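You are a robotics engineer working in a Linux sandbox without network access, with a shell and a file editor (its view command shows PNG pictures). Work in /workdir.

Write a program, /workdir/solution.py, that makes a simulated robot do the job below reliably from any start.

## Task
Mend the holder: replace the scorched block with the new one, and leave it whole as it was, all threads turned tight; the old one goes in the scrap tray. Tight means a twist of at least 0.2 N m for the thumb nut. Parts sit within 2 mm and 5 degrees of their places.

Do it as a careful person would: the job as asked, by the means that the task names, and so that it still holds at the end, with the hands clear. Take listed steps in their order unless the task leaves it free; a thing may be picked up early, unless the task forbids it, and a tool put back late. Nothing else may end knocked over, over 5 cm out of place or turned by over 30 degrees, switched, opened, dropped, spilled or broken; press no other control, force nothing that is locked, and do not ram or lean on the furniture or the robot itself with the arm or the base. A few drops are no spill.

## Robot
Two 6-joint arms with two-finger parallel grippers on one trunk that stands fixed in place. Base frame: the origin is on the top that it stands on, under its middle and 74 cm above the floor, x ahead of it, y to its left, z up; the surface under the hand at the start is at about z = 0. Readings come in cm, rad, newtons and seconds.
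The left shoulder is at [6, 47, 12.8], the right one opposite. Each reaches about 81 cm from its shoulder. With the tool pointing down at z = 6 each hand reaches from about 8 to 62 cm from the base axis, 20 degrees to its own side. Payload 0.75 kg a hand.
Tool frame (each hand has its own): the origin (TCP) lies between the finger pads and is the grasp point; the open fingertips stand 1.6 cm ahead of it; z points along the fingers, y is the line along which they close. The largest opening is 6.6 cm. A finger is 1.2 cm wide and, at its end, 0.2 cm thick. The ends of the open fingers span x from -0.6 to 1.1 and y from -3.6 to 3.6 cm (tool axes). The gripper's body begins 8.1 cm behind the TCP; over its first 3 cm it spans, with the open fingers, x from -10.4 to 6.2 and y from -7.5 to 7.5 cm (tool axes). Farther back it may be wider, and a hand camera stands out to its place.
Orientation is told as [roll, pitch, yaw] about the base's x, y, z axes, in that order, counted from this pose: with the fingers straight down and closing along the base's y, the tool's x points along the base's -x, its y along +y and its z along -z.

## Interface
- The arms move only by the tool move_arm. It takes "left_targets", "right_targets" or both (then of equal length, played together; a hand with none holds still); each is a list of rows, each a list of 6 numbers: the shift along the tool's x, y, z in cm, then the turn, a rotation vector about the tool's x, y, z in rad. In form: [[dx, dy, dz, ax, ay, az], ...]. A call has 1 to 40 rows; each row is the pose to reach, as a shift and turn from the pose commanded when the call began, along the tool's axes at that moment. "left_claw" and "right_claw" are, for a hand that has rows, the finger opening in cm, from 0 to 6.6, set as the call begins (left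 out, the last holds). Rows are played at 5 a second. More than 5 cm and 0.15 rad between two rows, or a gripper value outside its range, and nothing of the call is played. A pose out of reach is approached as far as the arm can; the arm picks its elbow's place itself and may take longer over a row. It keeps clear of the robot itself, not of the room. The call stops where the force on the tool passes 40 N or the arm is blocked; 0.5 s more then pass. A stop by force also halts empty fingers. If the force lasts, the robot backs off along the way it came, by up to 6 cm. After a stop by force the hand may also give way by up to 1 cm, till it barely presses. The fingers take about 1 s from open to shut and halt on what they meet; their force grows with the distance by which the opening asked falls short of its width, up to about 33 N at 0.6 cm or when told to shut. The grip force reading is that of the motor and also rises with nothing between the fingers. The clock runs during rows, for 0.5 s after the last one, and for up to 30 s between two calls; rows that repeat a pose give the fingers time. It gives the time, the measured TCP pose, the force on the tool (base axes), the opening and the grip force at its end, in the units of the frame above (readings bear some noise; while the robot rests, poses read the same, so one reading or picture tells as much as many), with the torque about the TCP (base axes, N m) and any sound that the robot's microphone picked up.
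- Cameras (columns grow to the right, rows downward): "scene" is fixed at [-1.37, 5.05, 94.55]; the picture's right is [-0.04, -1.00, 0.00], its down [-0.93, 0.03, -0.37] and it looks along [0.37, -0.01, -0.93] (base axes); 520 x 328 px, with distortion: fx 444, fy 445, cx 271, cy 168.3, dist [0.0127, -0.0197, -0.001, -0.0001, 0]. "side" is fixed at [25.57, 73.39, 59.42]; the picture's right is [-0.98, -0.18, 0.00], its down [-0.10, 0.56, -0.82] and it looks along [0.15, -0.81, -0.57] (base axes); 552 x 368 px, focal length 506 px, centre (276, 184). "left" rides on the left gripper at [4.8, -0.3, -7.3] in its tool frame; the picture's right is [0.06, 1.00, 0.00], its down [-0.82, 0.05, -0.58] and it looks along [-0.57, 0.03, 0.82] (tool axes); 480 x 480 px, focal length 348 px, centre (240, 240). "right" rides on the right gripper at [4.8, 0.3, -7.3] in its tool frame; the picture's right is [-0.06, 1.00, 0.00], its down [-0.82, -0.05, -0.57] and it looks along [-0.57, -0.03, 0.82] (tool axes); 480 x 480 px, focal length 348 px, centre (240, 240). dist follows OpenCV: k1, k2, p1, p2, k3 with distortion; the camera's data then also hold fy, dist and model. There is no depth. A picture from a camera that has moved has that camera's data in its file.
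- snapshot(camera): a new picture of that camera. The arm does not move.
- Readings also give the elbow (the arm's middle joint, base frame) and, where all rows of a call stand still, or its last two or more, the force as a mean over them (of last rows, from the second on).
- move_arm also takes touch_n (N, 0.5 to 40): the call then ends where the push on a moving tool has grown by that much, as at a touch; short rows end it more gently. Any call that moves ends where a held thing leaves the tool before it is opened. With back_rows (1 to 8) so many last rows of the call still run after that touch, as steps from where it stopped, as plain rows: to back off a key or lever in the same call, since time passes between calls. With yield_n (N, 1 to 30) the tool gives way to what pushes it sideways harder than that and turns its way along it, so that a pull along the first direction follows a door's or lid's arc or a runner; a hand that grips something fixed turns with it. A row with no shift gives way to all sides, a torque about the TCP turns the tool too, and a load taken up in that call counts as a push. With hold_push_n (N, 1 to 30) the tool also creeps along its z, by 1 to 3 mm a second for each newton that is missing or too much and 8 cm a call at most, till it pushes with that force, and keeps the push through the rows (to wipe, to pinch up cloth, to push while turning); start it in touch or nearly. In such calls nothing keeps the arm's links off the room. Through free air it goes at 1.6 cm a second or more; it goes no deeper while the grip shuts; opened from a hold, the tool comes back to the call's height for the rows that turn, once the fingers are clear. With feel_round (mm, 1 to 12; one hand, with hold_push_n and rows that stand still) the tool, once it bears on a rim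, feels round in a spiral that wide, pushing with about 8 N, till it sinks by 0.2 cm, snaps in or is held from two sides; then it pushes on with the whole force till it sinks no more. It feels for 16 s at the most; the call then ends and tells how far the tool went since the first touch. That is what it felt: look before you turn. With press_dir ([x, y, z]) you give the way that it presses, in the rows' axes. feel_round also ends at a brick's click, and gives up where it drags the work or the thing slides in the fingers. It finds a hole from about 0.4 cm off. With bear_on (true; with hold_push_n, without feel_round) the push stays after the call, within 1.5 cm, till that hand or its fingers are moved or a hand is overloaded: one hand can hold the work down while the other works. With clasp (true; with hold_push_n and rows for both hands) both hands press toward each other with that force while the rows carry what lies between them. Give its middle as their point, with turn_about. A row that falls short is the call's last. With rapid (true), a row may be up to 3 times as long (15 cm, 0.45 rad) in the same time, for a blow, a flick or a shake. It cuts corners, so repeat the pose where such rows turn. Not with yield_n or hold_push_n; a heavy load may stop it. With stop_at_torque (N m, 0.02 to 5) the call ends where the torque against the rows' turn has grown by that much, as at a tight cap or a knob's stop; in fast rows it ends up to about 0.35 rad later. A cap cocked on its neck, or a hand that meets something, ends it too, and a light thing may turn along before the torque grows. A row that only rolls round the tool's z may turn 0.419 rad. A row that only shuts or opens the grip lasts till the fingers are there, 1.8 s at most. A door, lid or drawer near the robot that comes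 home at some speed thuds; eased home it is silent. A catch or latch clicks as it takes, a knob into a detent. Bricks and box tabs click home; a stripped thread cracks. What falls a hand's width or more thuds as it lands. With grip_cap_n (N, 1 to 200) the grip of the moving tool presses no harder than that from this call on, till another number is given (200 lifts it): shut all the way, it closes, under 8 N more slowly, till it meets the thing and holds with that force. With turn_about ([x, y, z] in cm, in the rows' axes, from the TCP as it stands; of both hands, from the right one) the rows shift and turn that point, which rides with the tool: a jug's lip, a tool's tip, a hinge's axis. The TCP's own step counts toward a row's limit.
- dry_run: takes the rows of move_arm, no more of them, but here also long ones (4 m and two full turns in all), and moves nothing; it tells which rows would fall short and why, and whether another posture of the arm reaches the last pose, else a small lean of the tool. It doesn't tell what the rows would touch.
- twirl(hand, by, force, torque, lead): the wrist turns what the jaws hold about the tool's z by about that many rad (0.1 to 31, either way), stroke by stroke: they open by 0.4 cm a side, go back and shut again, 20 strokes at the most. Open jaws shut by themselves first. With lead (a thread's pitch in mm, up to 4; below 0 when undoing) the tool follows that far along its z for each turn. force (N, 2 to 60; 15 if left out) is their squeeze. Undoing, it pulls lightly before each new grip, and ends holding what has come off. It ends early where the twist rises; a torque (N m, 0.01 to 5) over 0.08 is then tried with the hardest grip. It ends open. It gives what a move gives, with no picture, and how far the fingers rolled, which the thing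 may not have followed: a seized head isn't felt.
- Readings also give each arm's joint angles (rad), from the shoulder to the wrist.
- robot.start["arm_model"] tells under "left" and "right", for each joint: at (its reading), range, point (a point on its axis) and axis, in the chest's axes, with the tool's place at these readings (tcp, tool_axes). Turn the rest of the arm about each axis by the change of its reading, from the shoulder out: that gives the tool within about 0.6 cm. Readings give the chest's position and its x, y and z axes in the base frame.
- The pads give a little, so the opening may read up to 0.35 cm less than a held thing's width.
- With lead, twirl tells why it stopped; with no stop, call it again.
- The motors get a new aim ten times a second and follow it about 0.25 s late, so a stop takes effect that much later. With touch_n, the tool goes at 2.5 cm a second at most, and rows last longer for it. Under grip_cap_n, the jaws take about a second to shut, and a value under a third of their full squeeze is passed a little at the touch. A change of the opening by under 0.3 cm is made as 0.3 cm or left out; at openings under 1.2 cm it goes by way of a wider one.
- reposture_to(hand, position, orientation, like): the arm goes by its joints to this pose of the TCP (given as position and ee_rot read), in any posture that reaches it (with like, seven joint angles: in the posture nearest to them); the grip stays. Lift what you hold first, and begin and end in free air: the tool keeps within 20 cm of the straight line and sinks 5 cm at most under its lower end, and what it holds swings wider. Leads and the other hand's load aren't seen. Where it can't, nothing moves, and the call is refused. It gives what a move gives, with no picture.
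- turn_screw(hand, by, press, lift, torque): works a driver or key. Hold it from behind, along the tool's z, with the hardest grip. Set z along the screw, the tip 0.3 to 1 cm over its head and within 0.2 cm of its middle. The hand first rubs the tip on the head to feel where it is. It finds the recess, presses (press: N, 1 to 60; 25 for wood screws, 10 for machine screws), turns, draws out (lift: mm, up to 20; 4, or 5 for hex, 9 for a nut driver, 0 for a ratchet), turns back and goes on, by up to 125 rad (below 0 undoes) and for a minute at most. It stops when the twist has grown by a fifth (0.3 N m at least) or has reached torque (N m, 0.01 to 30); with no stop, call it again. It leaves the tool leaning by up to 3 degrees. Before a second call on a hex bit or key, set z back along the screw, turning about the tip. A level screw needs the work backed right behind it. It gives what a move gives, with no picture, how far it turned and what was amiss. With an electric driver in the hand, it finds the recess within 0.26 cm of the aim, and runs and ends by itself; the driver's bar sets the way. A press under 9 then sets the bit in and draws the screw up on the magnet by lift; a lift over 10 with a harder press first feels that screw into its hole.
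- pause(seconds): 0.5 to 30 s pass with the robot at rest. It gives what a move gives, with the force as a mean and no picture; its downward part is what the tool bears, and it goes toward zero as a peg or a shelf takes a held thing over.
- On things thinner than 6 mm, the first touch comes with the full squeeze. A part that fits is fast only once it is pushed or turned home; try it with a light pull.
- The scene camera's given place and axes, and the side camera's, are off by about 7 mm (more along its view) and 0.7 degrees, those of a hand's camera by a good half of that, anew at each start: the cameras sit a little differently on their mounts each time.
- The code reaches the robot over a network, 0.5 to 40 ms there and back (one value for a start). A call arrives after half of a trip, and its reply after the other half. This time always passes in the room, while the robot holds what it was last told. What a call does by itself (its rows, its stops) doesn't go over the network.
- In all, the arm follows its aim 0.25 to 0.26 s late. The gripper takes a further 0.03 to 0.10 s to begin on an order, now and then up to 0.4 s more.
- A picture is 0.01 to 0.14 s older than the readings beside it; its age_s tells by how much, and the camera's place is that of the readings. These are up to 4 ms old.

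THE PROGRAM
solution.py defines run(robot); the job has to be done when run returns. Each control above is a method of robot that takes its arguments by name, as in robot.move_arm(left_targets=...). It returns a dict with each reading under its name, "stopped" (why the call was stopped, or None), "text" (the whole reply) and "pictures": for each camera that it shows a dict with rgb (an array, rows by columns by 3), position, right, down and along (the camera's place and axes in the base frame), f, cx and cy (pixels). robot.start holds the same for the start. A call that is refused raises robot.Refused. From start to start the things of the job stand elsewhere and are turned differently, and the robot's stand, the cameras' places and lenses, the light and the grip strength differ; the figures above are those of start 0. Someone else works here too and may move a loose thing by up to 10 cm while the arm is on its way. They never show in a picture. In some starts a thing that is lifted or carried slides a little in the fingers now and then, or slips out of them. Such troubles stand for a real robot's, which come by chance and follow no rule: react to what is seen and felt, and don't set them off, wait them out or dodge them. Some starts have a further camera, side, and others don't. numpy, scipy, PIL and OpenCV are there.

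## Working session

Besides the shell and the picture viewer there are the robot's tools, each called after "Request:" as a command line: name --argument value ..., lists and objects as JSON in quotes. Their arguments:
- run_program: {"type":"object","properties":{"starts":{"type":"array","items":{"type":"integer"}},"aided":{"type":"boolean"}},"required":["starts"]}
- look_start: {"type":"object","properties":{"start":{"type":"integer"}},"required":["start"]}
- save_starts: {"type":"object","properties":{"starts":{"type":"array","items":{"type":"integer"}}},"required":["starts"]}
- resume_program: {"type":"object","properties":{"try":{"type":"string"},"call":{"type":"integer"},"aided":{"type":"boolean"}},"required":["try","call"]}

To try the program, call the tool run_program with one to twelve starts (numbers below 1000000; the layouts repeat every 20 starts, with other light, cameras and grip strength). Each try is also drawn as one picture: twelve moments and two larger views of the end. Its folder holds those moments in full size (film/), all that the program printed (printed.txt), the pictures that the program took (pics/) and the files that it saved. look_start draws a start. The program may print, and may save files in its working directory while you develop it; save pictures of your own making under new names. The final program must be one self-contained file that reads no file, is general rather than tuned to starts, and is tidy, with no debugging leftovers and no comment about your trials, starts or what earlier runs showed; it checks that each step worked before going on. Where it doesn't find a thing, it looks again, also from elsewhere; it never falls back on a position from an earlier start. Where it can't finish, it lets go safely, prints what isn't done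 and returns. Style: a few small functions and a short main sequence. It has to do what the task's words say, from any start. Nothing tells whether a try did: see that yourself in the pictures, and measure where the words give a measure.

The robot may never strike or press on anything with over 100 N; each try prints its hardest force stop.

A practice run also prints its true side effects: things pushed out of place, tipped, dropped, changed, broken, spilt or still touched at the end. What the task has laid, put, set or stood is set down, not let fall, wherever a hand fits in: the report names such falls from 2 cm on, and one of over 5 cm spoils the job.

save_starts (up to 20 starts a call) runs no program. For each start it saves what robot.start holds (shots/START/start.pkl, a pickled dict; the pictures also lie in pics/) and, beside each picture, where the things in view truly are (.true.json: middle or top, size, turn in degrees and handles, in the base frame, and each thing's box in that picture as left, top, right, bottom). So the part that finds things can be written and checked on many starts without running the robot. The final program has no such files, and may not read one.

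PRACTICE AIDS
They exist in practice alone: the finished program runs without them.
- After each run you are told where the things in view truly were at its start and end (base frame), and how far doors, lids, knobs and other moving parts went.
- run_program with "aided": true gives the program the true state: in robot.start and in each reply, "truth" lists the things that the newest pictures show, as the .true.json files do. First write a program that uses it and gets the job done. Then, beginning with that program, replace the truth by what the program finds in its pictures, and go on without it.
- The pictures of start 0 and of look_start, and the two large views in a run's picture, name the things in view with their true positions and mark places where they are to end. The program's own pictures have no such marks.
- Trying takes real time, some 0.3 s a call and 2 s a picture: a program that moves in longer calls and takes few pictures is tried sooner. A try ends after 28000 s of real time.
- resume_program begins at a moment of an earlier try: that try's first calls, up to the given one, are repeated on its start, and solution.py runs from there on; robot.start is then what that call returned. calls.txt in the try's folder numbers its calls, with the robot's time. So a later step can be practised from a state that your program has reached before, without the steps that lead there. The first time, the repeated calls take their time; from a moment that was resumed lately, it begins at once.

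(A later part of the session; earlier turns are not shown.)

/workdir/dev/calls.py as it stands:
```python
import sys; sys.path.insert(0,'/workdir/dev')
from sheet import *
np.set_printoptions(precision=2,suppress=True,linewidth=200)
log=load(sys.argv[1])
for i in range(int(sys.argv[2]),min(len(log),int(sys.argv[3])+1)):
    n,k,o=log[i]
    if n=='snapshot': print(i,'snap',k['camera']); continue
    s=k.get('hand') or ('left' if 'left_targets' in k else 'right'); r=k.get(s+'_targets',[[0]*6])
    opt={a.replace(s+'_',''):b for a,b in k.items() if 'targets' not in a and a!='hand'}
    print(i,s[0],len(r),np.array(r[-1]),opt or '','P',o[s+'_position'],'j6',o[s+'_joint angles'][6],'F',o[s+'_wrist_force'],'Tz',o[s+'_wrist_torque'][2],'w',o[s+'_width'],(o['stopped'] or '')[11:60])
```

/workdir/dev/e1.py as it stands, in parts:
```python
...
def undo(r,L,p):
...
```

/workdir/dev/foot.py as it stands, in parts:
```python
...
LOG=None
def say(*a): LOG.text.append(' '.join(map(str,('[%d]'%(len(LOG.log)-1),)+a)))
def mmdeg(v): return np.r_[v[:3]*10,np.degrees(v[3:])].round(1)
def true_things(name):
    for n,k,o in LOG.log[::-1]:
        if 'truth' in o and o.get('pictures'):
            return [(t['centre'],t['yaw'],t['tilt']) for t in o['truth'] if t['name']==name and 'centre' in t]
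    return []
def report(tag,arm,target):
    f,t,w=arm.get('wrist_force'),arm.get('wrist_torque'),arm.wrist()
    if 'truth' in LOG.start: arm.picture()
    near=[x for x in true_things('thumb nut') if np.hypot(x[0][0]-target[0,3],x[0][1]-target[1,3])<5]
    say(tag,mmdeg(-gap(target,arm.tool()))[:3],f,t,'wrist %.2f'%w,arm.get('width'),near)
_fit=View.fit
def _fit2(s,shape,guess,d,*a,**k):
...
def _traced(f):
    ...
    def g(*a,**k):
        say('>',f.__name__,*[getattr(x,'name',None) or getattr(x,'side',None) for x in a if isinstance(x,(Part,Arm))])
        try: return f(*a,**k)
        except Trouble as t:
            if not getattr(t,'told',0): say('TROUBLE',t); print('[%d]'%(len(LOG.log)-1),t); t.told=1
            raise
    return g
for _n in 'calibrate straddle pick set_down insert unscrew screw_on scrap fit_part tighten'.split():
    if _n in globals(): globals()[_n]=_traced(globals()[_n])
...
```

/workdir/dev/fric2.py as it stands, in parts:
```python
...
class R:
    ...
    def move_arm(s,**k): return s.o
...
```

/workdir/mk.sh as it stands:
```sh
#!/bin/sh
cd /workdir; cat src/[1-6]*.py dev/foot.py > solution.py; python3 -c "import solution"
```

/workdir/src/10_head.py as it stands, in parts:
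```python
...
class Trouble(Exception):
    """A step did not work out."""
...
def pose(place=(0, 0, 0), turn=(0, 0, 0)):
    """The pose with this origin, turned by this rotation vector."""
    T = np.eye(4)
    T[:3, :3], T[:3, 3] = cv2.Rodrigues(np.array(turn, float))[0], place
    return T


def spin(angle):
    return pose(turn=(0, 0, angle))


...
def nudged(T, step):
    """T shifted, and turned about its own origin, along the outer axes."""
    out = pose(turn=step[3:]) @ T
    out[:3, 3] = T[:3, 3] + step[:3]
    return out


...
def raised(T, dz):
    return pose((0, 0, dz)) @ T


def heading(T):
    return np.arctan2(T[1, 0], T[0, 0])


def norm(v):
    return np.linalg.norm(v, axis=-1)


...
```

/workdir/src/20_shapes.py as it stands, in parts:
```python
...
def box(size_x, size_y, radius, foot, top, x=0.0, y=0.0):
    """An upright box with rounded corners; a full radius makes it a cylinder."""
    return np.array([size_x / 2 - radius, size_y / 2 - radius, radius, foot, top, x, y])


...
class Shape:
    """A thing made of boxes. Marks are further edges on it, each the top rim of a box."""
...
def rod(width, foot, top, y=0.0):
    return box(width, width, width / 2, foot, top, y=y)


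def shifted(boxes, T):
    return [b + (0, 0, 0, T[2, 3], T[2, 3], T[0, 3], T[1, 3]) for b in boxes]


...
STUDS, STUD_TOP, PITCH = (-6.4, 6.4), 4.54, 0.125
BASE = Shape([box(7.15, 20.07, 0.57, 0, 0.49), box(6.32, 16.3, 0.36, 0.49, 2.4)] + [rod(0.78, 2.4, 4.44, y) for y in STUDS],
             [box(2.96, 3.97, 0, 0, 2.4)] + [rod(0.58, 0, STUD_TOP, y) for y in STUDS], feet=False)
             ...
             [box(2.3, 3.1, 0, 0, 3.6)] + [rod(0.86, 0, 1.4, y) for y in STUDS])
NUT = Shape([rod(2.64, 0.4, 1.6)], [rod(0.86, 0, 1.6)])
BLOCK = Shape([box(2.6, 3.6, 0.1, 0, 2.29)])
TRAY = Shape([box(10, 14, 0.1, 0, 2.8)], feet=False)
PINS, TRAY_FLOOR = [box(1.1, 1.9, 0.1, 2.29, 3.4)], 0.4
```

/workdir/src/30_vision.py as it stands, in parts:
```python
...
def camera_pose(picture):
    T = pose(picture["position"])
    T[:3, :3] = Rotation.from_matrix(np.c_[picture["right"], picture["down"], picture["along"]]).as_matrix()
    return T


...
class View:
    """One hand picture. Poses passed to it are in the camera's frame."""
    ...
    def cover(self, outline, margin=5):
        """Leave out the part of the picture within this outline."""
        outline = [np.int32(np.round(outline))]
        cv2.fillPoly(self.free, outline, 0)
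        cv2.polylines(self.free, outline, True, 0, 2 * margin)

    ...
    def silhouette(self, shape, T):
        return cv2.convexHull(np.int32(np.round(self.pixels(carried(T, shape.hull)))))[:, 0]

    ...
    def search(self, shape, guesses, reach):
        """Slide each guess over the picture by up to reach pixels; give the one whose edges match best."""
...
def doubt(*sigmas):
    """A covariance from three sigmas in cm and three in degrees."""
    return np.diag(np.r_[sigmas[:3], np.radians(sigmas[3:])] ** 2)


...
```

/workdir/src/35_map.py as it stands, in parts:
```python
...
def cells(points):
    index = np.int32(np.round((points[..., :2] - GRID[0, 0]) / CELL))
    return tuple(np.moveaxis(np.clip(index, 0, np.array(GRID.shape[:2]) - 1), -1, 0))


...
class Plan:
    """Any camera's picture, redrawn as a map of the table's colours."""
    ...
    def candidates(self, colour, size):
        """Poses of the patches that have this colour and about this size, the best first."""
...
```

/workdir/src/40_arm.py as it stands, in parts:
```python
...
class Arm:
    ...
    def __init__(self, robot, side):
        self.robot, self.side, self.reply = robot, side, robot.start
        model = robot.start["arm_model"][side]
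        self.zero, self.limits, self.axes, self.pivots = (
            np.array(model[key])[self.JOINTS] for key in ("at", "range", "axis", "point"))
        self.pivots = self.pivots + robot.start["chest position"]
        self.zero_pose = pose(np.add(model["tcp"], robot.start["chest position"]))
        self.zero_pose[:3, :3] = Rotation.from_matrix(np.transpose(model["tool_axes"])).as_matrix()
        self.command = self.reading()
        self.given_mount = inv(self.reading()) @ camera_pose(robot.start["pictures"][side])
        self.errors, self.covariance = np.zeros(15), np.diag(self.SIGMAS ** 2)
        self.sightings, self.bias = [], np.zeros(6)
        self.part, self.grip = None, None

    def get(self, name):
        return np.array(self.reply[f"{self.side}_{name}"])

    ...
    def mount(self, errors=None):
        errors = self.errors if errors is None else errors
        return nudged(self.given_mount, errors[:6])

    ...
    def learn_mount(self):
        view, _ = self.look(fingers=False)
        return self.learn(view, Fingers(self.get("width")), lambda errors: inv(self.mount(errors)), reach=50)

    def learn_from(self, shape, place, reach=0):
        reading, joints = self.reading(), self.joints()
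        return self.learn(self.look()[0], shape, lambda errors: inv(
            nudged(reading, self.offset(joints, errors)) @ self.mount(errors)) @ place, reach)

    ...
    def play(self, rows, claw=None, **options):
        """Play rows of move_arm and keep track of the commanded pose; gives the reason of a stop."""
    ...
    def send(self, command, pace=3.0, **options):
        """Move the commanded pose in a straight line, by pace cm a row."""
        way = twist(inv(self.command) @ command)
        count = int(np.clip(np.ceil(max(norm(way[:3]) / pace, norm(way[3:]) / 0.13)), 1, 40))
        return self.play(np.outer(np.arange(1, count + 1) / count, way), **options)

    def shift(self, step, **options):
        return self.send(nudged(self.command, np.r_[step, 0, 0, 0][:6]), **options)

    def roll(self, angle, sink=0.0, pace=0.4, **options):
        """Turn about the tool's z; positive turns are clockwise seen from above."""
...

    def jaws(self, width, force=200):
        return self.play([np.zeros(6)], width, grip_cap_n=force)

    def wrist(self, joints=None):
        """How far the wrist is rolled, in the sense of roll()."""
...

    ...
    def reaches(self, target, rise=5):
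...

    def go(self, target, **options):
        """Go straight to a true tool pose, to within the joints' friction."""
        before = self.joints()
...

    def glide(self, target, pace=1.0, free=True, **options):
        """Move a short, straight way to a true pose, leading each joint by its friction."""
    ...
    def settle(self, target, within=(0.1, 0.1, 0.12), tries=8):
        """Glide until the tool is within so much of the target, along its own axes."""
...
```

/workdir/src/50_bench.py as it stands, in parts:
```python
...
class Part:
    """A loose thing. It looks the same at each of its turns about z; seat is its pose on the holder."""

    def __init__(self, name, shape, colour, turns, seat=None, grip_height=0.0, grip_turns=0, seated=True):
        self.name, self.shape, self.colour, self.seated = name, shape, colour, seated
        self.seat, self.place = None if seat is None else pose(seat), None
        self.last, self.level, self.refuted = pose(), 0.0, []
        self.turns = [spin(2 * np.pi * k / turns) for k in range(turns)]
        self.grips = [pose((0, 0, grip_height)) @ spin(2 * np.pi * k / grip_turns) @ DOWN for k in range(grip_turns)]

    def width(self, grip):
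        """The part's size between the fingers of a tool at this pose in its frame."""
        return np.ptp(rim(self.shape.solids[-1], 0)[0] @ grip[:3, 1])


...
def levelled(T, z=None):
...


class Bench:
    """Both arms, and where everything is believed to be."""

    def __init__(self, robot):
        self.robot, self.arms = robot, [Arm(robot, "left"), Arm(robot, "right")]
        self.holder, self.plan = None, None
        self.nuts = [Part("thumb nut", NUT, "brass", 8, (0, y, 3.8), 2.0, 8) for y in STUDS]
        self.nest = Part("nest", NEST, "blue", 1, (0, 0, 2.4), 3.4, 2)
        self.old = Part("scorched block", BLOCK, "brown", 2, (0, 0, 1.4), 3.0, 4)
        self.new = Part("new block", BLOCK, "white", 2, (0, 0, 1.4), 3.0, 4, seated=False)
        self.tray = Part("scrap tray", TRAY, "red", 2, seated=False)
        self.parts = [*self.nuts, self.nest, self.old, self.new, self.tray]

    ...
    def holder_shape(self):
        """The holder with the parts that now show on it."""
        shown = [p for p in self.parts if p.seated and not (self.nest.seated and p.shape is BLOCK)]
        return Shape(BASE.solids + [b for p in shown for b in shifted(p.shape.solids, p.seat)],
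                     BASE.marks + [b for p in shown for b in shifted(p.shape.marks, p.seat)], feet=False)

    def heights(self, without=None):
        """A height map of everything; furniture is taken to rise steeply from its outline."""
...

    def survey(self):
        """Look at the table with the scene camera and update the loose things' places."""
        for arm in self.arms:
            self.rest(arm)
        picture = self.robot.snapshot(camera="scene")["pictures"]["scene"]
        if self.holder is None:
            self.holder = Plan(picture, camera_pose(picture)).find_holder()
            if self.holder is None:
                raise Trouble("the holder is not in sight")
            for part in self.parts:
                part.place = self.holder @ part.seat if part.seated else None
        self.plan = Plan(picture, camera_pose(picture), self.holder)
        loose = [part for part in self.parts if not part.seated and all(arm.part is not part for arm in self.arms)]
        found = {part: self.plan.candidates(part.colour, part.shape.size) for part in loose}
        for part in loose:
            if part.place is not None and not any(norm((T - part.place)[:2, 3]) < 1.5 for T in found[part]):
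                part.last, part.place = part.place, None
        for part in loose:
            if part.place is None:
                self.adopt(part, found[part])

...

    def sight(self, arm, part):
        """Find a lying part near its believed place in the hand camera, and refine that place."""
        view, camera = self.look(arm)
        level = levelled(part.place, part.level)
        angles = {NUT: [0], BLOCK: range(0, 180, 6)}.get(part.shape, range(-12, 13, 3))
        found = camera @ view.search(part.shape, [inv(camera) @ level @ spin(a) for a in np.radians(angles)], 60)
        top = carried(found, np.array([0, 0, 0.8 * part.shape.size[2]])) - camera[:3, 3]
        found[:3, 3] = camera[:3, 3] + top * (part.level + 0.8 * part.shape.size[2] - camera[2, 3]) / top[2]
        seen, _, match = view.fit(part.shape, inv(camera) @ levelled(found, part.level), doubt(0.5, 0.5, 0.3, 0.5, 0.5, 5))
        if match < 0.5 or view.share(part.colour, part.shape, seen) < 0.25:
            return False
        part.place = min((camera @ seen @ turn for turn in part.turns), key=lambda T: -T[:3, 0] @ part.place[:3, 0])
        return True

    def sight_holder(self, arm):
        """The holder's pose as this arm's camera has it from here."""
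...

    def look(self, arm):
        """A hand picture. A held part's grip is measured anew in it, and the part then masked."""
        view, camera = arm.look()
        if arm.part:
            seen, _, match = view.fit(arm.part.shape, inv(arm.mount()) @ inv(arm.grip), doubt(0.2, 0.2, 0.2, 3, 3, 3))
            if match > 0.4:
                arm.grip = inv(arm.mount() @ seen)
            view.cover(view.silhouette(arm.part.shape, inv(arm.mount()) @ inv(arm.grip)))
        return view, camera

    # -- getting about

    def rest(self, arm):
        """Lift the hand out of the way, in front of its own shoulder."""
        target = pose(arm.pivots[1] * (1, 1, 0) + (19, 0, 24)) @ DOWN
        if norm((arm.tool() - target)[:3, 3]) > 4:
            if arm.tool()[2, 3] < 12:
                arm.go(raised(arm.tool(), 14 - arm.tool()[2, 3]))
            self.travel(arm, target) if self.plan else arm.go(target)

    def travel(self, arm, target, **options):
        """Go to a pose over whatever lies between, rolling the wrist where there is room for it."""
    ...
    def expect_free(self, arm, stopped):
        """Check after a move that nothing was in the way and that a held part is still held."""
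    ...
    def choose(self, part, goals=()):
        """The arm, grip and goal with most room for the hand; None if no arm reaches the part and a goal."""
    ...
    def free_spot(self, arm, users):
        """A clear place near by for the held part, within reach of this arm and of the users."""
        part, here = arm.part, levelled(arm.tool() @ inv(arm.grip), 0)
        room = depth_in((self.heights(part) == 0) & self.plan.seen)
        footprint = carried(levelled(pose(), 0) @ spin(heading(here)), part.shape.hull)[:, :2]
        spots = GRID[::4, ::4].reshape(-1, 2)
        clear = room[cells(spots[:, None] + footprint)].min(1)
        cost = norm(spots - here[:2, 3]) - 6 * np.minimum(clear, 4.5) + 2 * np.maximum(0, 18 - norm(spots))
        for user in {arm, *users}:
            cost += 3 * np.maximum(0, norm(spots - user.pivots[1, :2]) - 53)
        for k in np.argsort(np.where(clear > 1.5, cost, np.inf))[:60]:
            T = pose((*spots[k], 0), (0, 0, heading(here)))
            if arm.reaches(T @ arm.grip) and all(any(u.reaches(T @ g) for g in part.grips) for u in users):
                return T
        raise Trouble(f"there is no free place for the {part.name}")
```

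```bash
cd /workdir && python3 dev/calls.py 11:27 47 54 | cut -c1-200; cat > solution.py <<'E'
import numpy as np
def run(robot):
    def yaw():
        o=robot.snapshot(camera='right')
        return [t['yaw'] for t in o['truth'] if t['name']=='thumb nut' and abs(t['centre'][1]+6.4)<2]
    def show(tag,o,y=False): print(tag,'j6',o['right_joint angles'][6],'Tz',o['right_wrist_torque'][2],o['right_grip_force'],yaw() if y else '',(o['stopped'] or '')[:200])
    def roll(a,n=1,**k): return robot.move_arm(right_targets=[[0,0,0,0,0,a*(i+1)/n] for i in range(n)],**k)
    show('hard',roll(0,1,right_claw=0,grip_cap_n=200))
    for i in range(12): show('back',roll(-.012),1)
    for i in range(3): show('back',roll(-.1),1)
    for i in range(8): show('fwd',roll(.08),1)
    show('open',roll(0,1,right_claw=3.6))
E
```

```text
47 r 2 [ 0.42  0.42 -1.36 -0.02  0.03 -0.01] {'touch_n': 12} P [29.79, -6.77, 6.14] j6 2.601 F [-0.6, 0.2, -0.9] Tz -0.02 w 3.51 
48 r 2 [-0.17 -0.27  0.05  0.01 -0.   -0.01] {'touch_n': 12} P [29.7, -6.79, 6.17] j6 2.59 F [0.6, 1.4, -1.6] Tz -0.01 w 3.51 
49 r 2 [-0.1  -0.09  0.04  0.    0.    0.02] {'touch_n': 12} P [29.57, -6.69, 6.45] j6 2.592 F [1.8, 2.9, -0.8] Tz 0.04 w 3.51 
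50 r 2 [ 0.1   0.29  0.69  0.   -0.02  0.  ] {'touch_n': 12} P [29.7, -6.79, 6.4] j6 2.594 F [-1.3, -2.7, 0.3] Tz 0.01 w 3.51 
51 r 1 [0. 0. 0. 0. 0. 0.] {'grip_cap_n': 25, 'claw': 0.0} P [29.64, -6.77, 6.41] j6 2.602 F [-3.2, -2.8, -0.8] Tz 0.04 w 2.55 
52 r 13 [ 0.   0.  -0.1  0.   0.  -5.2]  P [29.52, -6.68, 6.48] j6 -2.592 F [-2.0, -4.3, 5.0] Tz -0.06 w 2.55 
53 r 1 [0. 0. 0. 0. 0. 0.] {'grip_cap_n': 200, 'claw': 3.6} P [29.58, -6.74, 6.45] j6 -2.594 F [-0.5, -0.4, 0.3] Tz 0.04 w 3.55 
54 r 13 [0.   0.   0.   0.   0.   5.19]  P [29.72, -6.52, 6.48] j6 2.59 F [-0.8, -0.9, -0.1] Tz 0.01 w 3.55 
```

Request:
resume_program --try "011_start27" --call 50 --aided true

```text
start 27: the program ran to its end; ended at 88 s after 48 calls; force stops 0; side effects: none; picture: runs/015_start27/film.png
truly, at the start (base frame, cm): block middle [35.9, -10.7, 1.7], turned 126.0 degrees; connector nest middle [29.5, 0.0, 4.2], turned -90.0 degrees; thumb nut middle [29.5, 6.4, 4.6], turned -90.0 degrees; thumb nut middle [29.5, -6.4, 4.6], turned -90.0 degrees; scorched block middle [29.5, 0.0, 3.1], turned -90.0 degrees; scrap tray top [15.7, -13.1, 0.4], turned 40.0 degrees; test holder leaflet middle [58.8, 1.8, 13.3], turned -105.0 degrees; scrap tray middle [15.7, -13.1, 1.4], turned 40.0 degrees; parts bin middle [37.0, -57.0, 5.0], turned -92.0 degrees
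truly, at the end (base frame, cm): block middle [35.9, -10.7, 1.7], turned 126.0 degrees; connector nest middle [29.5, 0.0, 4.2], turned -90.0 degrees; thumb nut middle [29.5, 6.4, 4.6], turned -90.0 degrees; thumb nut middle [29.5, -6.4, 4.6], turned -100.0 degrees; scorched block middle [29.5, 0.0, 3.1], turned -90.0 degrees; scrap tray top [15.7, -13.1, 0.4], turned 40.0 degrees; scrap tray middle [15.7, -13.1, 1.4], turned 40.0 degrees; parts bin middle [37.0, 56.0, 5.0], turned -88.0 degrees; test holder leaflet middle [58.8, 1.8, 13.3], turned -105.0 degrees
hard j6 2.602 Tz 0.09 33.0  
back j6 2.602 Tz -0.03 32.5 [-90.0] 
back j6 2.592 Tz -0.17 32.8 [-89.0] 
back j6 2.58 Tz -0.17 32.5 [-89.0] 
back j6 2.567 Tz -0.09 32.8 [-88.0] 
back j6 2.55 Tz -0.1 33.3 [-87.0] 
back j6 2.534 Tz -0.08 32.9 [-86.0] 
back j6 2.522 Tz -0.13 33.5 [-86.0] 
back j6 2.51 Tz -0.09 33.4 [-85.0] 
back j6 2.496 Tz -0.09 32.4 [-84.0] 
back j6 2.492 Tz -0.12 32.9 [-84.0] 
back j6 2.48 Tz -0.07 33.2 [-83.0] 
back j6 2.47 Tz -0.05 32.7 [-83.0] 
back j6 2.37 Tz -0.05 32.7 [-77.0] 
back j6 2.265 Tz -0.05 33.1 [-71.0] 
back j6 2.168 Tz -0.06 33.5 [-65.0] 
fwd j6 2.229 Tz 0.06 33.1 [-69.0] 
fwd j6 2.302 Tz 0.08 32.9 [-73.0] 
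fwd j6 2.381 Tz 0.1 33.0 [-78.0] 
fwd j6 2.471 Tz 0.1 32.5 [-83.0] 
fwd j6 2.539 Tz 0.14 33.3 [-86.0] 
fwd j6 2.623 Tz 0.2 32.9 [-91.0] 
fwd j6 2.704 Tz 0.27 33.2 [-96.0] 
fwd j6 2.777 Tz 0.36 32.9 [-99.0] 
open j6 2.789 Tz 0.06 0.0
```

```bash
cd /workdir && cp -r src src_v1 && python3 - <<'E'
import re
def sub(path,a,b,cnt=1):
    s=open(path).read(); assert a in s,(path,a); open(path,'w').write(s.replace(a,b,cnt))
p='src/20_shapes.py'
sub(p,'NUT = Shape([rod(2.64, 0.4, 1.6)], [rod(0.86, 0, 1.6)])','NUT = Shape([rod(2.69, 0.5, 1.59)], [rod(0.89, 0, 1.6)])')
sub(p,'BLOCK = Shape([box(2.6, 3.6, 0.1, 0, 2.29)])','BLOCK = Shape([box(2.63, 3.63, 0.2, 0.11, 2.3)])')
sub(p,'[box(1.1, 1.9, 0.1, 2.29, 3.4)]','[box(1.1, 1.9, 0.1, 2.3, 3.4)]')
p='src/40_arm.py'
sub(p,'''    def jaws(self, width, force=200):
        return self.play([np.zeros(6)], width, grip_cap_n=force)
''','''    def stir(self, radius=0.55):
        """Swing the command round in circles and back to where it was, to shake a pressed part into its hole."""
        phases = np.arange(1, 25) * np.pi / 4
        swell = np.minimum(1, 1.5 * np.sin(phases / 6))
        rows = np.outer(np.cos(phases), (radius, 0, 0, 0, 0, 0)) + np.outer(np.sin(phases), (0, radius, 0, 0, 0, 0))
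        rows[:, 5] = 0.025 * np.sin(1.6 * phases)
        return self.play(rows * swell[:, None])

    def jaws(self, width):
        return self.play([np.zeros(6)], min(width, 6.6), grip_cap_n=34)
''')
sub(p,'''    def shift(self, step, **options):
        return self.send(nudged(self.command, np.r_[step, 0, 0, 0][:6]), **options)

''','')
sub(p,'''        self.robot, self.side, self.reply = robot, side, robot.start
''','''        self.robot, self.side, self.reply = robot, side, robot.start
        self.outward = 1 if side == "left" else -1
''')
p='src/50_bench.py'
sub(p,'''        self.last, self.level, self.refuted = pose(), 0.0, []
''','''        self.last, self.level, self.rise, self.refuted = pose(), 0.0, 0.0, []
''')
sub(p,'''    def width(self, grip):''','''    def lose(self):
        self.last, self.place = self.place, None

    def width(self, grip):''')
sub(p,'''        return Shape(BASE.solids + [b for p in shown for b in shifted(p.shape.solids, p.seat)],
                     BASE.marks + [b for p in shown for b in shifted(p.shape.marks, p.seat)], feet=False)
''','''        return Shape(BASE.solids + [b for p in shown for b in shifted(p.shape.solids, raised(p.seat, p.rise))],
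                     BASE.marks + [b for p in shown for b in shifted(p.shape.marks, raised(p.seat, p.rise))], feet=False)
''')
s=open(p).read()
a=s.index('    def survey(self):'); b=s.index('    def sight(self, arm, part):')
s=s[:a]+'''    def plans(self):
        """Maps of the table: the scene camera's and then, while more are asked for, the hand cameras'."""
        for arm in self.arms:
            self.rest(arm)
        picture = self.robot.snapshot(camera="scene")["pictures"]["scene"]
        self.plan = Plan(picture, camera_pose(picture), self.holder)
        yield self.plan
        for arm in self.arms:
            for x, y, yaw in (16, 20, -0.4), (24, 6, 0), (32, 16, -1.5):
                arm.go(pose((x, y * arm.outward, 24), (0, 0, yaw * arm.outward)) @ DOWN)
                yield Plan(arm.picture(), arm.tool() @ arm.mount(), self.holder)
            self.rest(arm)

    def find_holder(self):
        for plan in self.plans():
            holder = plan.find_holder()
            if holder is not None:
                return holder
        raise Trouble("the holder with its nest and nuts is not in sight")

    def survey(self, *wanted):
        """Update the loose things' places, and keep looking until the wanted ones are found."""
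        loose = [part for part in self.parts if not part.seated]
        for plan in self.plans():
            found = {part: plan.candidates(part.colour, part.shape.size) for part in loose}
            for part in loose:
                if plan is self.plan and part.place is not None and all(apart(T, part.place) > 1.5 for T in found[part]):
                    part.lose()
            for part in loose:
                if part.place is None:
                    self.adopt(part, found[part])
            missing = [part.name for part in wanted if part.place is None]
            if not missing:
                return
        raise Trouble(f"the {missing[0]} is not in sight")

    def adopt(self, part, candidates):
        """Take the likeliest candidate that no other part claims."""
        taken = [p.place for p in self.parts if p.colour == part.colour and p.place is not None]
        free = [T for T in candidates if all(apart(T, other) > 2 for other in taken)]
        free.sort(key=lambda T: sum(apart(T, other) < 2 for other in part.refuted)
                  + 3 * all(not arm.reaches(levelled(T, 4) @ DOWN) for arm in self.arms))
        if free:
            part.place = aligned(free[0], [pose(), spin(np.pi)], part.last)
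            part.level = float(self.heights(part)[cells(part.place[:3, 3])]) if part is not self.tray else 0.0
            part.place = levelled(part.place, part.level)

'''+s[b:]
s=s.replace('''        part.place = min((camera @ seen @ turn for turn in part.turns), key=lambda T: -T[:3, 0] @ part.place[:3, 0])
''','''        part.place = aligned(camera @ seen, part.turns, part.place)
''')
s=s.replace('''class Bench:''','''def apart(A, B):
    return norm((A - B)[:2, 3])


def aligned(T, turns, like):
    """Of the equivalent turns of T, the one that heads most nearly like that pose."""
    return max((T @ turn for turn in turns), key=lambda U: U[:3, 0] @ like[:3, 0])


class Bench:''')
a=s.index('    def look(self, arm):'); b=s.index('    # -- getting about')
s=s[:a]+'''    def sits(self, arm, part):
        """Whether the hand camera shows the part on its seat."""
        seat = self.sight_holder(arm) @ part.seat
        view, camera = arm.look()
        top = Shape(part.shape.solids, part.shape.marks, feet=False)
        seen, _, match = view.fit(top, inv(camera) @ seat, doubt(0.03, 0.03, 0.1, 0.5, 0.5, 1), reaches=(4, 3, 2, 2))
        return match > 0.5 and norm((camera @ seen - seat)[:3, 3]) < 0.25

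    def look(self, arm):
        """A hand picture. A held part, which may have slid or tipped between the pads, is measured and masked."""
        view, camera = arm.look()
        if arm.part:
            shape, tool, held = arm.part.shape, inv(arm.mount()), inv(arm.grip)
            guesses = [tool @ nudged(held, np.r_[0, 0, dz, 0, tilt, 0]) for dz in (0, 0.4) for tilt in np.arange(-3, 4) * 0.1]
            seen, _, match = view.fit(shape, tool @ held, doubt(0.2, 0.2, 0.2, 2, 2, 1))
            slid, _, rival = view.fit(shape, view.search(shape, guesses, 40), doubt(0.3, 0.3, 0.3, 4, 4, 3))
            if max(match, rival) < 0.4:
                raise Trouble(f"the {arm.part.name} does not show in the fingers")
            arm.grip = inv(arm.mount() @ (slid if rival > match + 0.1 else seen))
            view.cover(view.silhouette(shape, tool @ inv(arm.grip)))
        return view, camera

'''+s[b:]
open(p,'w').write(s)
E
cat > src/60_steps.py <<'E'
# ---------------------------------------------------------------- handling a part

def straddle(bench, part, goals=()):
    """Put open fingers round a part. Gives the arm and the goal, or None if no arm reaches both."""
    arm = None
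    for _ in range(3):
        chosen = bench.choose(part, goals)
        if chosen is None:
            return None
        above = raised(part.place @ chosen[1], 5)
        if chosen[0] is arm and norm(gap(above, arm.tool())[3:]) < 0.8:
            break
        arm = chosen[0]
        bench.travel(arm, above, claw=6.6)
        refine(bench, arm, part)
    arm, grip, goal = chosen
    bench.expect_free(arm, arm.go(raised(part.place @ grip, 2.5), claw=min(part.width(grip) + 1.2, 6.6)))
    refine(bench, arm, part)
    bench.expect_free(arm, arm.settle(raised(part.place @ grip, 2), (0.15, 0.15, 0.3)))
    bench.expect_free(arm, arm.settle(part.place @ grip, (0.06 if part.shape is NUT else 0.12, 0.12, 0.1)))
    return arm, goal


def refine(bench, arm, part):
    """Correct a part's place from the hand camera."""
    if part.seated:
        part.place = raised(bench.sight_holder(arm) @ part.seat, part.rise)
    elif not bench.sight(arm, part):
        part.refuted.append(part.place)
        part.lose()
        raise Trouble(f"the {part.name} is not where it was")


def grasp(arm, part):
    """Shut the fingers and check that the part is between them; gives the grip."""
    arm.jaws(0)
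    grip = inv(part.place) @ arm.tool()
    if abs(arm.get("width") - part.width(grip)) > 0.4:
        raise Trouble(f"the fingers missed the {part.name}")
    return grip


def lift(bench, arm, part, grip, height):
    """Draw a grasped part straight up."""
    arm.part, arm.grip, start = part, grip, arm.tool()
    part.seated, part.place, part.rise = False, None, 0.0
    for dz in np.linspace(0, height, int(height / 1.2) + 2)[1:]:
        bench.expect_free(arm, arm.glide(raised(start, dz), pace=0.5, free=False, touch_n=25))
    bench.look(arm)


def pick(bench, part, goals=()):
    """Pick a part up with an arm that reaches one of the goals; the other arm brings it over if need be."""
    chosen = straddle(bench, part, goals)
    if chosen is None and goals:
        users = [a for a in bench.arms if any(a.reaches(goal @ grip) for goal in goals for grip in part.grips)]
        park(bench, pick(bench, part)[0], users[:1])
        chosen = straddle(bench, part, goals)
    if chosen is None:
        raise Trouble(f"the {part.name} is out of reach")
    lift(bench, chosen[0], part, grasp(chosen[0], part), part.depth + 1.2 if part.seated else 1.1)
    return chosen


def release(arm, place):
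    """Stop pressing, let go of the held part, which stays at this place, and draw back."""
    part, arm.part = arm.part, None
    part.place = place
    arm.glide(arm.tool(), free=False)
    arm.jaws(part.width(arm.grip) + 1.2)
    arm.glide(raised(arm.tool(), 3))


def set_down(bench, arm, place):
    """Lower the held part until it stands, and let go."""
    part = arm.part
    bench.travel(arm, raised(place, 1.5) @ arm.grip)
    bench.look(arm)
    bench.expect_free(arm, arm.settle(raised(place, 0.6) @ arm.grip, (0.2, 0.2, 0.3)))
    arm.glide(raised(place, -1.2) @ arm.grip, pace=0.25, free=False, touch_n=4)
    bench.expect_free(arm, None)
    if (arm.tool() @ inv(arm.grip))[2, 3] > place[2, 3] + 0.8:
        bench.taboo.append(place)
        raise Trouble(f"something lies where the {part.name} was to go")
    part.level = place[2, 3]
    release(arm, levelled(arm.tool() @ inv(arm.grip), part.level))


def park(bench, arm, users=()):
    set_down(bench, arm, bench.free_spot(arm, users))


def aside(attempt):
    """Offsets of the aim that spiral outward from try to try."""
    return pose(0.1 * attempt ** 0.5 * np.array([np.cos(2.4 * attempt), np.sin(2.4 * attempt), 0]))


def press(bench, arm, target):
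    """Push the held part down toward a tool pose, stirring it where it sticks; gives the height left."""
    left = (arm.tool() - target)[2, 3]
    for _ in range(4):
        before = left
        arm.glide(raised(target, max(left - 1.2, -0.5)), pace=0.25, free=False)
        if (arm.tool() - target)[2, 3] > max(before - 0.9, 0.1):
            arm.stir()
        bench.expect_free(arm, None)
        left = (arm.tool() - target)[2, 3]
        say('press', round(left, 2), mmdeg(gap(target, arm.tool())), arm.get('wrist_force'))
        if left < 0.1 or before - left < 0.15:
            break
    return left


def insert(bench, arm, turn):
    """Lower the held part into its seat, turned so, and let go."""
    part = arm.part
    bench.travel(arm, raised(bench.holder @ part.seat @ turn, part.depth + 1.3) @ arm.grip)
    for attempt in range(6):
        seat = bench.sight_holder(arm) @ part.seat @ turn
        target = aside(attempt) @ seat @ arm.grip
        bench.expect_free(arm, arm.settle(raised(target, part.depth + 0.4), (0.06, 0.06, 0.2)))
        if press(bench, arm, target) < 0.45:
            part.seated = True
            return release(arm, seat)
        arm.glide(raised(target, part.depth + 0.8), pace=0.5, free=False)
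    raise Trouble(f"the {part.name} does not go onto its seat")


# ---------------------------------------------------------------- turning a nut

STROKE, TIGHT = 5.2, 0.2
LEAD = PITCH * STROKE / 2 / np.pi


def turn(arm, nut, way):
    """One stroke with a new grip: way is 1 to screw on, -1 to undo. Gives the twist at its end."""
    arm.jaws(3.6)
    arm.roll(-way * STROKE / 2 - arm.wrist())
    target = nut.place @ nut.grips[0]
    arm.settle(target @ spin(heading(inv(target) @ arm.tool())), (0.08, 0.12, 0.12), tries=4)
    grasp(arm, nut)
    if arm.roll(way * STROKE, way * LEAD):
        raise Trouble("the hand met something while turning a thumb nut")
    step = np.clip(nut.rise - way * LEAD, 0, nut.depth) - nut.rise
    nut.place, nut.rise = raised(nut.place, step), nut.rise + step
    say('turn', round(nut.rise, 2), arm.get('wrist_torque')[2], arm.get('grip_force'), truth_near(arm, nut))
    return way * arm.get("wrist_torque")[2]


def held_fast(arm):
    """Pull lightly at the grasped nut; a nut that is on its thread does not follow."""
    start = arm.tool()
    arm.glide(raised(start, 0.7), pace=0.35, free=False)
    fast = (arm.tool() - start)[2, 3] + 0.03 * arm.get("wrist_force")[2] < 0.15
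    say('pull', round((arm.tool() - start)[2, 3], 2), arm.get('wrist_force'))
    if fast:
        arm.glide(start, free=False)
    return fast


def start_thread(bench, nut):
    """Bring a lying nut onto its stud and turn it until the thread holds it."""
    arm, _ = pick(bench, nut, [bench.holder @ nut.seat @ turn for turn in nut.turns])
    bench.travel(arm, raised(bench.holder @ nut.seat, nut.depth + 2) @ spin(heading(arm.tool() @ inv(arm.grip))) @ arm.grip)
    for attempt in range(5):
        bench.expect_free(arm, arm.roll(-STROKE / 2 - arm.wrist()))
        seat, held = bench.sight_holder(arm) @ nut.seat, inv(arm.grip)
        say('grip', held[:3, 3], np.degrees(held[:2, 2]))
        if norm(held[:2, 2]) > 0.12 or norm(held[:3, 3] - (0, 0, 2.1)) > 0.55:
            raise Trouble("a thumb nut sits askew in the fingers")
        target = aside(attempt) @ seat @ spin(heading(inv(seat) @ arm.tool() @ DOWN)) @ DOWN @ pose(-held[:3, 3])
        bench.expect_free(arm, arm.settle(raised(target, nut.depth + 0.35), (0.05, 0.05, 0.2)))
        arm.glide(raised(target, nut.depth - 0.7), pace=0.25, free=False)
        arm.stir(0.4)
        say('down', mmdeg(gap(target, arm.tool())), arm.get('wrist_force'), truth_near(arm, nut))
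        bench.expect_free(arm, arm.roll(STROKE, LEAD))
        if held_fast(arm):
            arm.part, nut.seated, nut.rise = None, True, nut.depth - LEAD
            nut.place = raised(seat, nut.rise)
            return arm
        arm.glide(raised(target, nut.depth + 0.8), free=False)
    raise Trouble("a thumb nut does not catch its thread")


# ---------------------------------------------------------------- steps of the job

def locate(bench):
    bench.holder = bench.find_holder()
    for part in bench.parts:
        part.place = bench.holder @ part.seat if part.seated else None


def calibrate(bench, arm):
    """Fit the fingers, then the holder from several sides, leaning the tool where it is far."""
    bench.survey()
    arm.forget()
    fingers, good, axis = 0, 0, np.cross(bench.holder[:3, 3] - arm.pivots[1], (0, 0, 1))
    for x, y, z, yaw, pitch in [(-2, 2, 11, 0, 0), (0, 9, 9, -1.5, 0), (3, 3, 9, -2.8, 0), (-1, 0, 6.5, 0, 0), (0, 3, 10, 0, 0.45)]:
        view = pose((x, y * arm.outward, z), (0, 0, yaw * arm.outward)) @ pose(turn=(0, pitch, 0)) @ DOWN
        leaned = [nudged(raised(bench.holder, 3), np.r_[0, 0, 0, axis / norm(axis) * lean]) @ view for lean in np.arange(0, 0.7, 0.1)]
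        target = next((T for T in leaned if arm.reaches(T, 0)), None)
        if target is not None:
            bench.travel(arm, target, claw=6.6)
            fingers += fingers < 2 and arm.learn_mount()
            good += arm.learn_from(bench.holder_shape(), bench.holder, reach=(90, 25, 25, 0, 0)[good])
    if good < 3 or not fingers:
        raise Trouble(f"the {arm.side} hand camera does not find the holder")


def reach_nut(bench, nut):
    chosen = straddle(bench, nut)
    if chosen is None:
        raise Trouble("a thumb nut is out of reach")
    return chosen[0]


def unscrew(bench, nut):
    bench.survey(nut)
    if nut.seated:
        arm = reach_nut(bench, nut)
        for _ in range(12):
            turn(arm, nut, -1)
            if nut.rise > nut.depth - 2.5 * LEAD and not held_fast(arm):
                lift(bench, arm, nut, nut.grips[0], 0.7)
                return park(bench, arm)
        raise Trouble("a thumb nut does not come off")
    clear_away(bench, nut)


def clear_away(bench, part):
    """Move a part that is on the holder to the table."""
    bench.survey(part)
    if part.seated or part.level > 1:
        park(bench, pick(bench, part)[0])


def in_tray(bench):
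    return (np.abs((inv(bench.tray.place) @ bench.old.place)[:2, 3]) < TRAY.size[:2] / 2 - 1).all()


def scrap(bench):
    """Put the scorched block into the tray."""
    block, tray = bench.old, bench.tray
    bench.survey(block, tray)
    if not in_tray(bench):
        arm, goal = pick(bench, block, [raised(tray.place @ spin(a), TRAY_FLOOR) for a in np.arange(4) * np.pi / 2])
        bench.travel(arm, raised(goal, 5) @ arm.grip)
        inside = inv(tray.place) @ goal
        refine(bench, arm, tray)
        set_down(bench, arm, levelled(tray.place @ inside, TRAY_FLOOR))
        bench.survey(block, tray)
    if not in_tray(bench):
        raise Trouble("the scorched block is not in the tray")


def fit(bench, part):
    """Put the new block or the nest onto its seat."""
    bench.survey(part)
    arm, goal = pick(bench, part, [bench.holder @ part.seat @ turn for turn in part.turns])
    insert(bench, arm, inv(bench.holder @ part.seat) @ goal)
    if not bench.sits(arm, part):
        raise Trouble(f"the {part.name} does not sit in its place")


def screw_on(bench, nut):
    bench.survey(nut)
    arm = reach_nut(bench, nut) if nut.seated else start_thread(bench, nut)
    twists = []
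    while len(twists) < 12 and sum(twist > 0.15 for twist in twists) < 2:
        twists.append(turn(arm, nut, 1))
    arm.jaws(3.6)
    arm.glide(raised(arm.tool(), 3))
    if twists[-1] < 0.15 or not bench.sits(arm, nut):
        raise Trouble("a thumb nut is not down tight")


def inspect(bench):
    bench.find_holder()
    scrap(bench)


def let_go(bench):
    """Set down what the hands hold, open them and take them out of the way."""
    for arm in bench.arms:
        for _ in range(3):
            try:
                if arm.part:
                    park(bench, arm)
            except Trouble as trouble:
                print("While setting down:", trouble)
        if arm.part:
            arm.glide(raised(arm.tool(), -arm.tool()[2, 3]), pace=0.5, free=False, touch_n=4)
            release(arm, arm.tool() @ inv(arm.grip))
        elif arm.tool()[2, 3] < 10:
            arm.glide(arm.tool(), free=False)
            arm.jaws(max(arm.get("width") + 1, 3.6))
            arm.glide(raised(arm.tool(), 3))


def attempt(bench, step, *things):
    """Do a step, starting it afresh after trouble; tells whether it worked."""
    for _ in range(6):
        try:
            step(bench, *things)
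            return True
        except (Trouble, bench.robot.Refused) as trouble:
            print("Trouble:", trouble)
            let_go(bench)
    return False


def run(robot):
    bench = Bench(robot)
    steps = [("find the holder", locate),
             *[(f"calibrate the {arm.side} arm", calibrate, arm) for arm in bench.arms],
             *[("take off a thumb nut", unscrew, nut) for nut in bench.nuts],
             ("take off the nest", clear_away, bench.nest),
             ("scrap the scorched block", scrap),
             ("fit the new block", fit, bench.new),
             ("fit the nest", fit, bench.nest),
             *[("screw a thumb nut on tight", screw_on, nut) for nut in bench.nuts],
             ("check the result", inspect)]
    while steps and attempt(bench, *steps[0][1:]):
        steps.pop(0)
    for arm in bench.arms:
        bench.rest(arm)
    print("Not done: " + "; ".join(step[0] for step in steps) if steps else "The holder is mended.")

E
python3 - <<'E'
def sub(path,a,b,cnt=1):
    s=open(path).read(); assert a in s,(path,a); open(path,'w').write(s.replace(a,b,cnt))
p='/workdir/src/40_arm.py'
sub(p,'''        self.errors, self.covariance = np.zeros(15), np.diag(self.SIGMAS ** 2)
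        self.sightings, self.bias = [], np.zeros(6)
        self.part, self.grip = None, None
''','''        self.bias, self.part, self.grip = np.zeros(6), None, None
        self.forget()

    def forget(self):
        self.errors, self.covariance, self.sightings = np.zeros(15), np.diag(self.SIGMAS ** 2), []
''')
p='/workdir/src/50_bench.py'
sub(p,'''    """A loose thing. It looks the same at each of its turns about z; seat is its pose on the holder."""

    def __init__(self, name, shape, colour, turns, seat=None, grip_height=0.0, grip_turns=0, seated=True):
        self.name, self.shape, self.colour, self.seated = name, shape, colour, seated
        self.seat, self.place = None if seat is None else pose(seat), None
''','''    """A loose thing, which looks the same at each of its turns about z.

    seat is its pose on the holder, depth how far it sinks into that, and rise how far above it a nut now is.
    """

    def __init__(self, name, shape, colour, turns, seat=(0, 0, 0), depth=0.0, grip_height=0.0, grip_turns=0, seated=True):
        self.name, self.shape, self.colour, self.seated = name, shape, colour, seated
        self.seat, self.depth, self.place = pose(seat), depth, None
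''')
sub(p,'(0, y, 3.8), 2.0, 8)','(0, y, 3.8), STUD_TOP - 3.8, 2.0, 8)')
sub(p,'(0, 0, 2.4), 3.4, 2)','(0, 0, 2.4), STUD_TOP - 2.4, 3.4, 2)')
sub(p,'(0, 0, 1.4), 3.0, 4','(0, 0, 1.4), 1.0, 3.0, 4',2)
sub(p,'self.holder, self.plan = None, None','self.holder, self.plan, self.taboo = None, None, []')
sub(p,'''        for user in {arm, *users}:''','''        for place in self.taboo:
            cost += 30 * (norm(spots - place[:2, 3]) < 6)
        for user in {arm, *users}:''')
sub(p,'''            self.travel(arm, target) if self.plan else arm.go(target)''','''            if self.holder is None:
                arm.go(target)
            else:
                self.travel(arm, target)''')
p='/workdir/dev/foot.py'
s=open(p).read()
a=s.index('def report('); b=s.index('_fit=View.fit')
s=s[:a]+'''def truth_near(arm,part):
    if 'truth' not in LOG.start: return ''
    arm.picture(); T=arm.tool()
    return [x for x in true_things('thumb nut') if np.hypot(x[0][0]-T[0,3],x[0][1]-T[1,3])<4]
'''+s[b:]
s=s.replace("say('TROUBLE',t); print('[%d]'%(len(LOG.log)-1),t); t.told=1","say('TROUBLE',t); print('[%d]'%(len(LOG.log)-1),end=' '); t.told=1")
s=s.replace("'calibrate straddle pick set_down insert unscrew screw_on scrap fit_part tighten'","'calibrate straddle pick set_down insert unscrew screw_on scrap fit clear_away inspect let_go start_thread stand_up'")
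open(p,'w').write(s)
E
./mk.sh && echo built
```

```text
built
```

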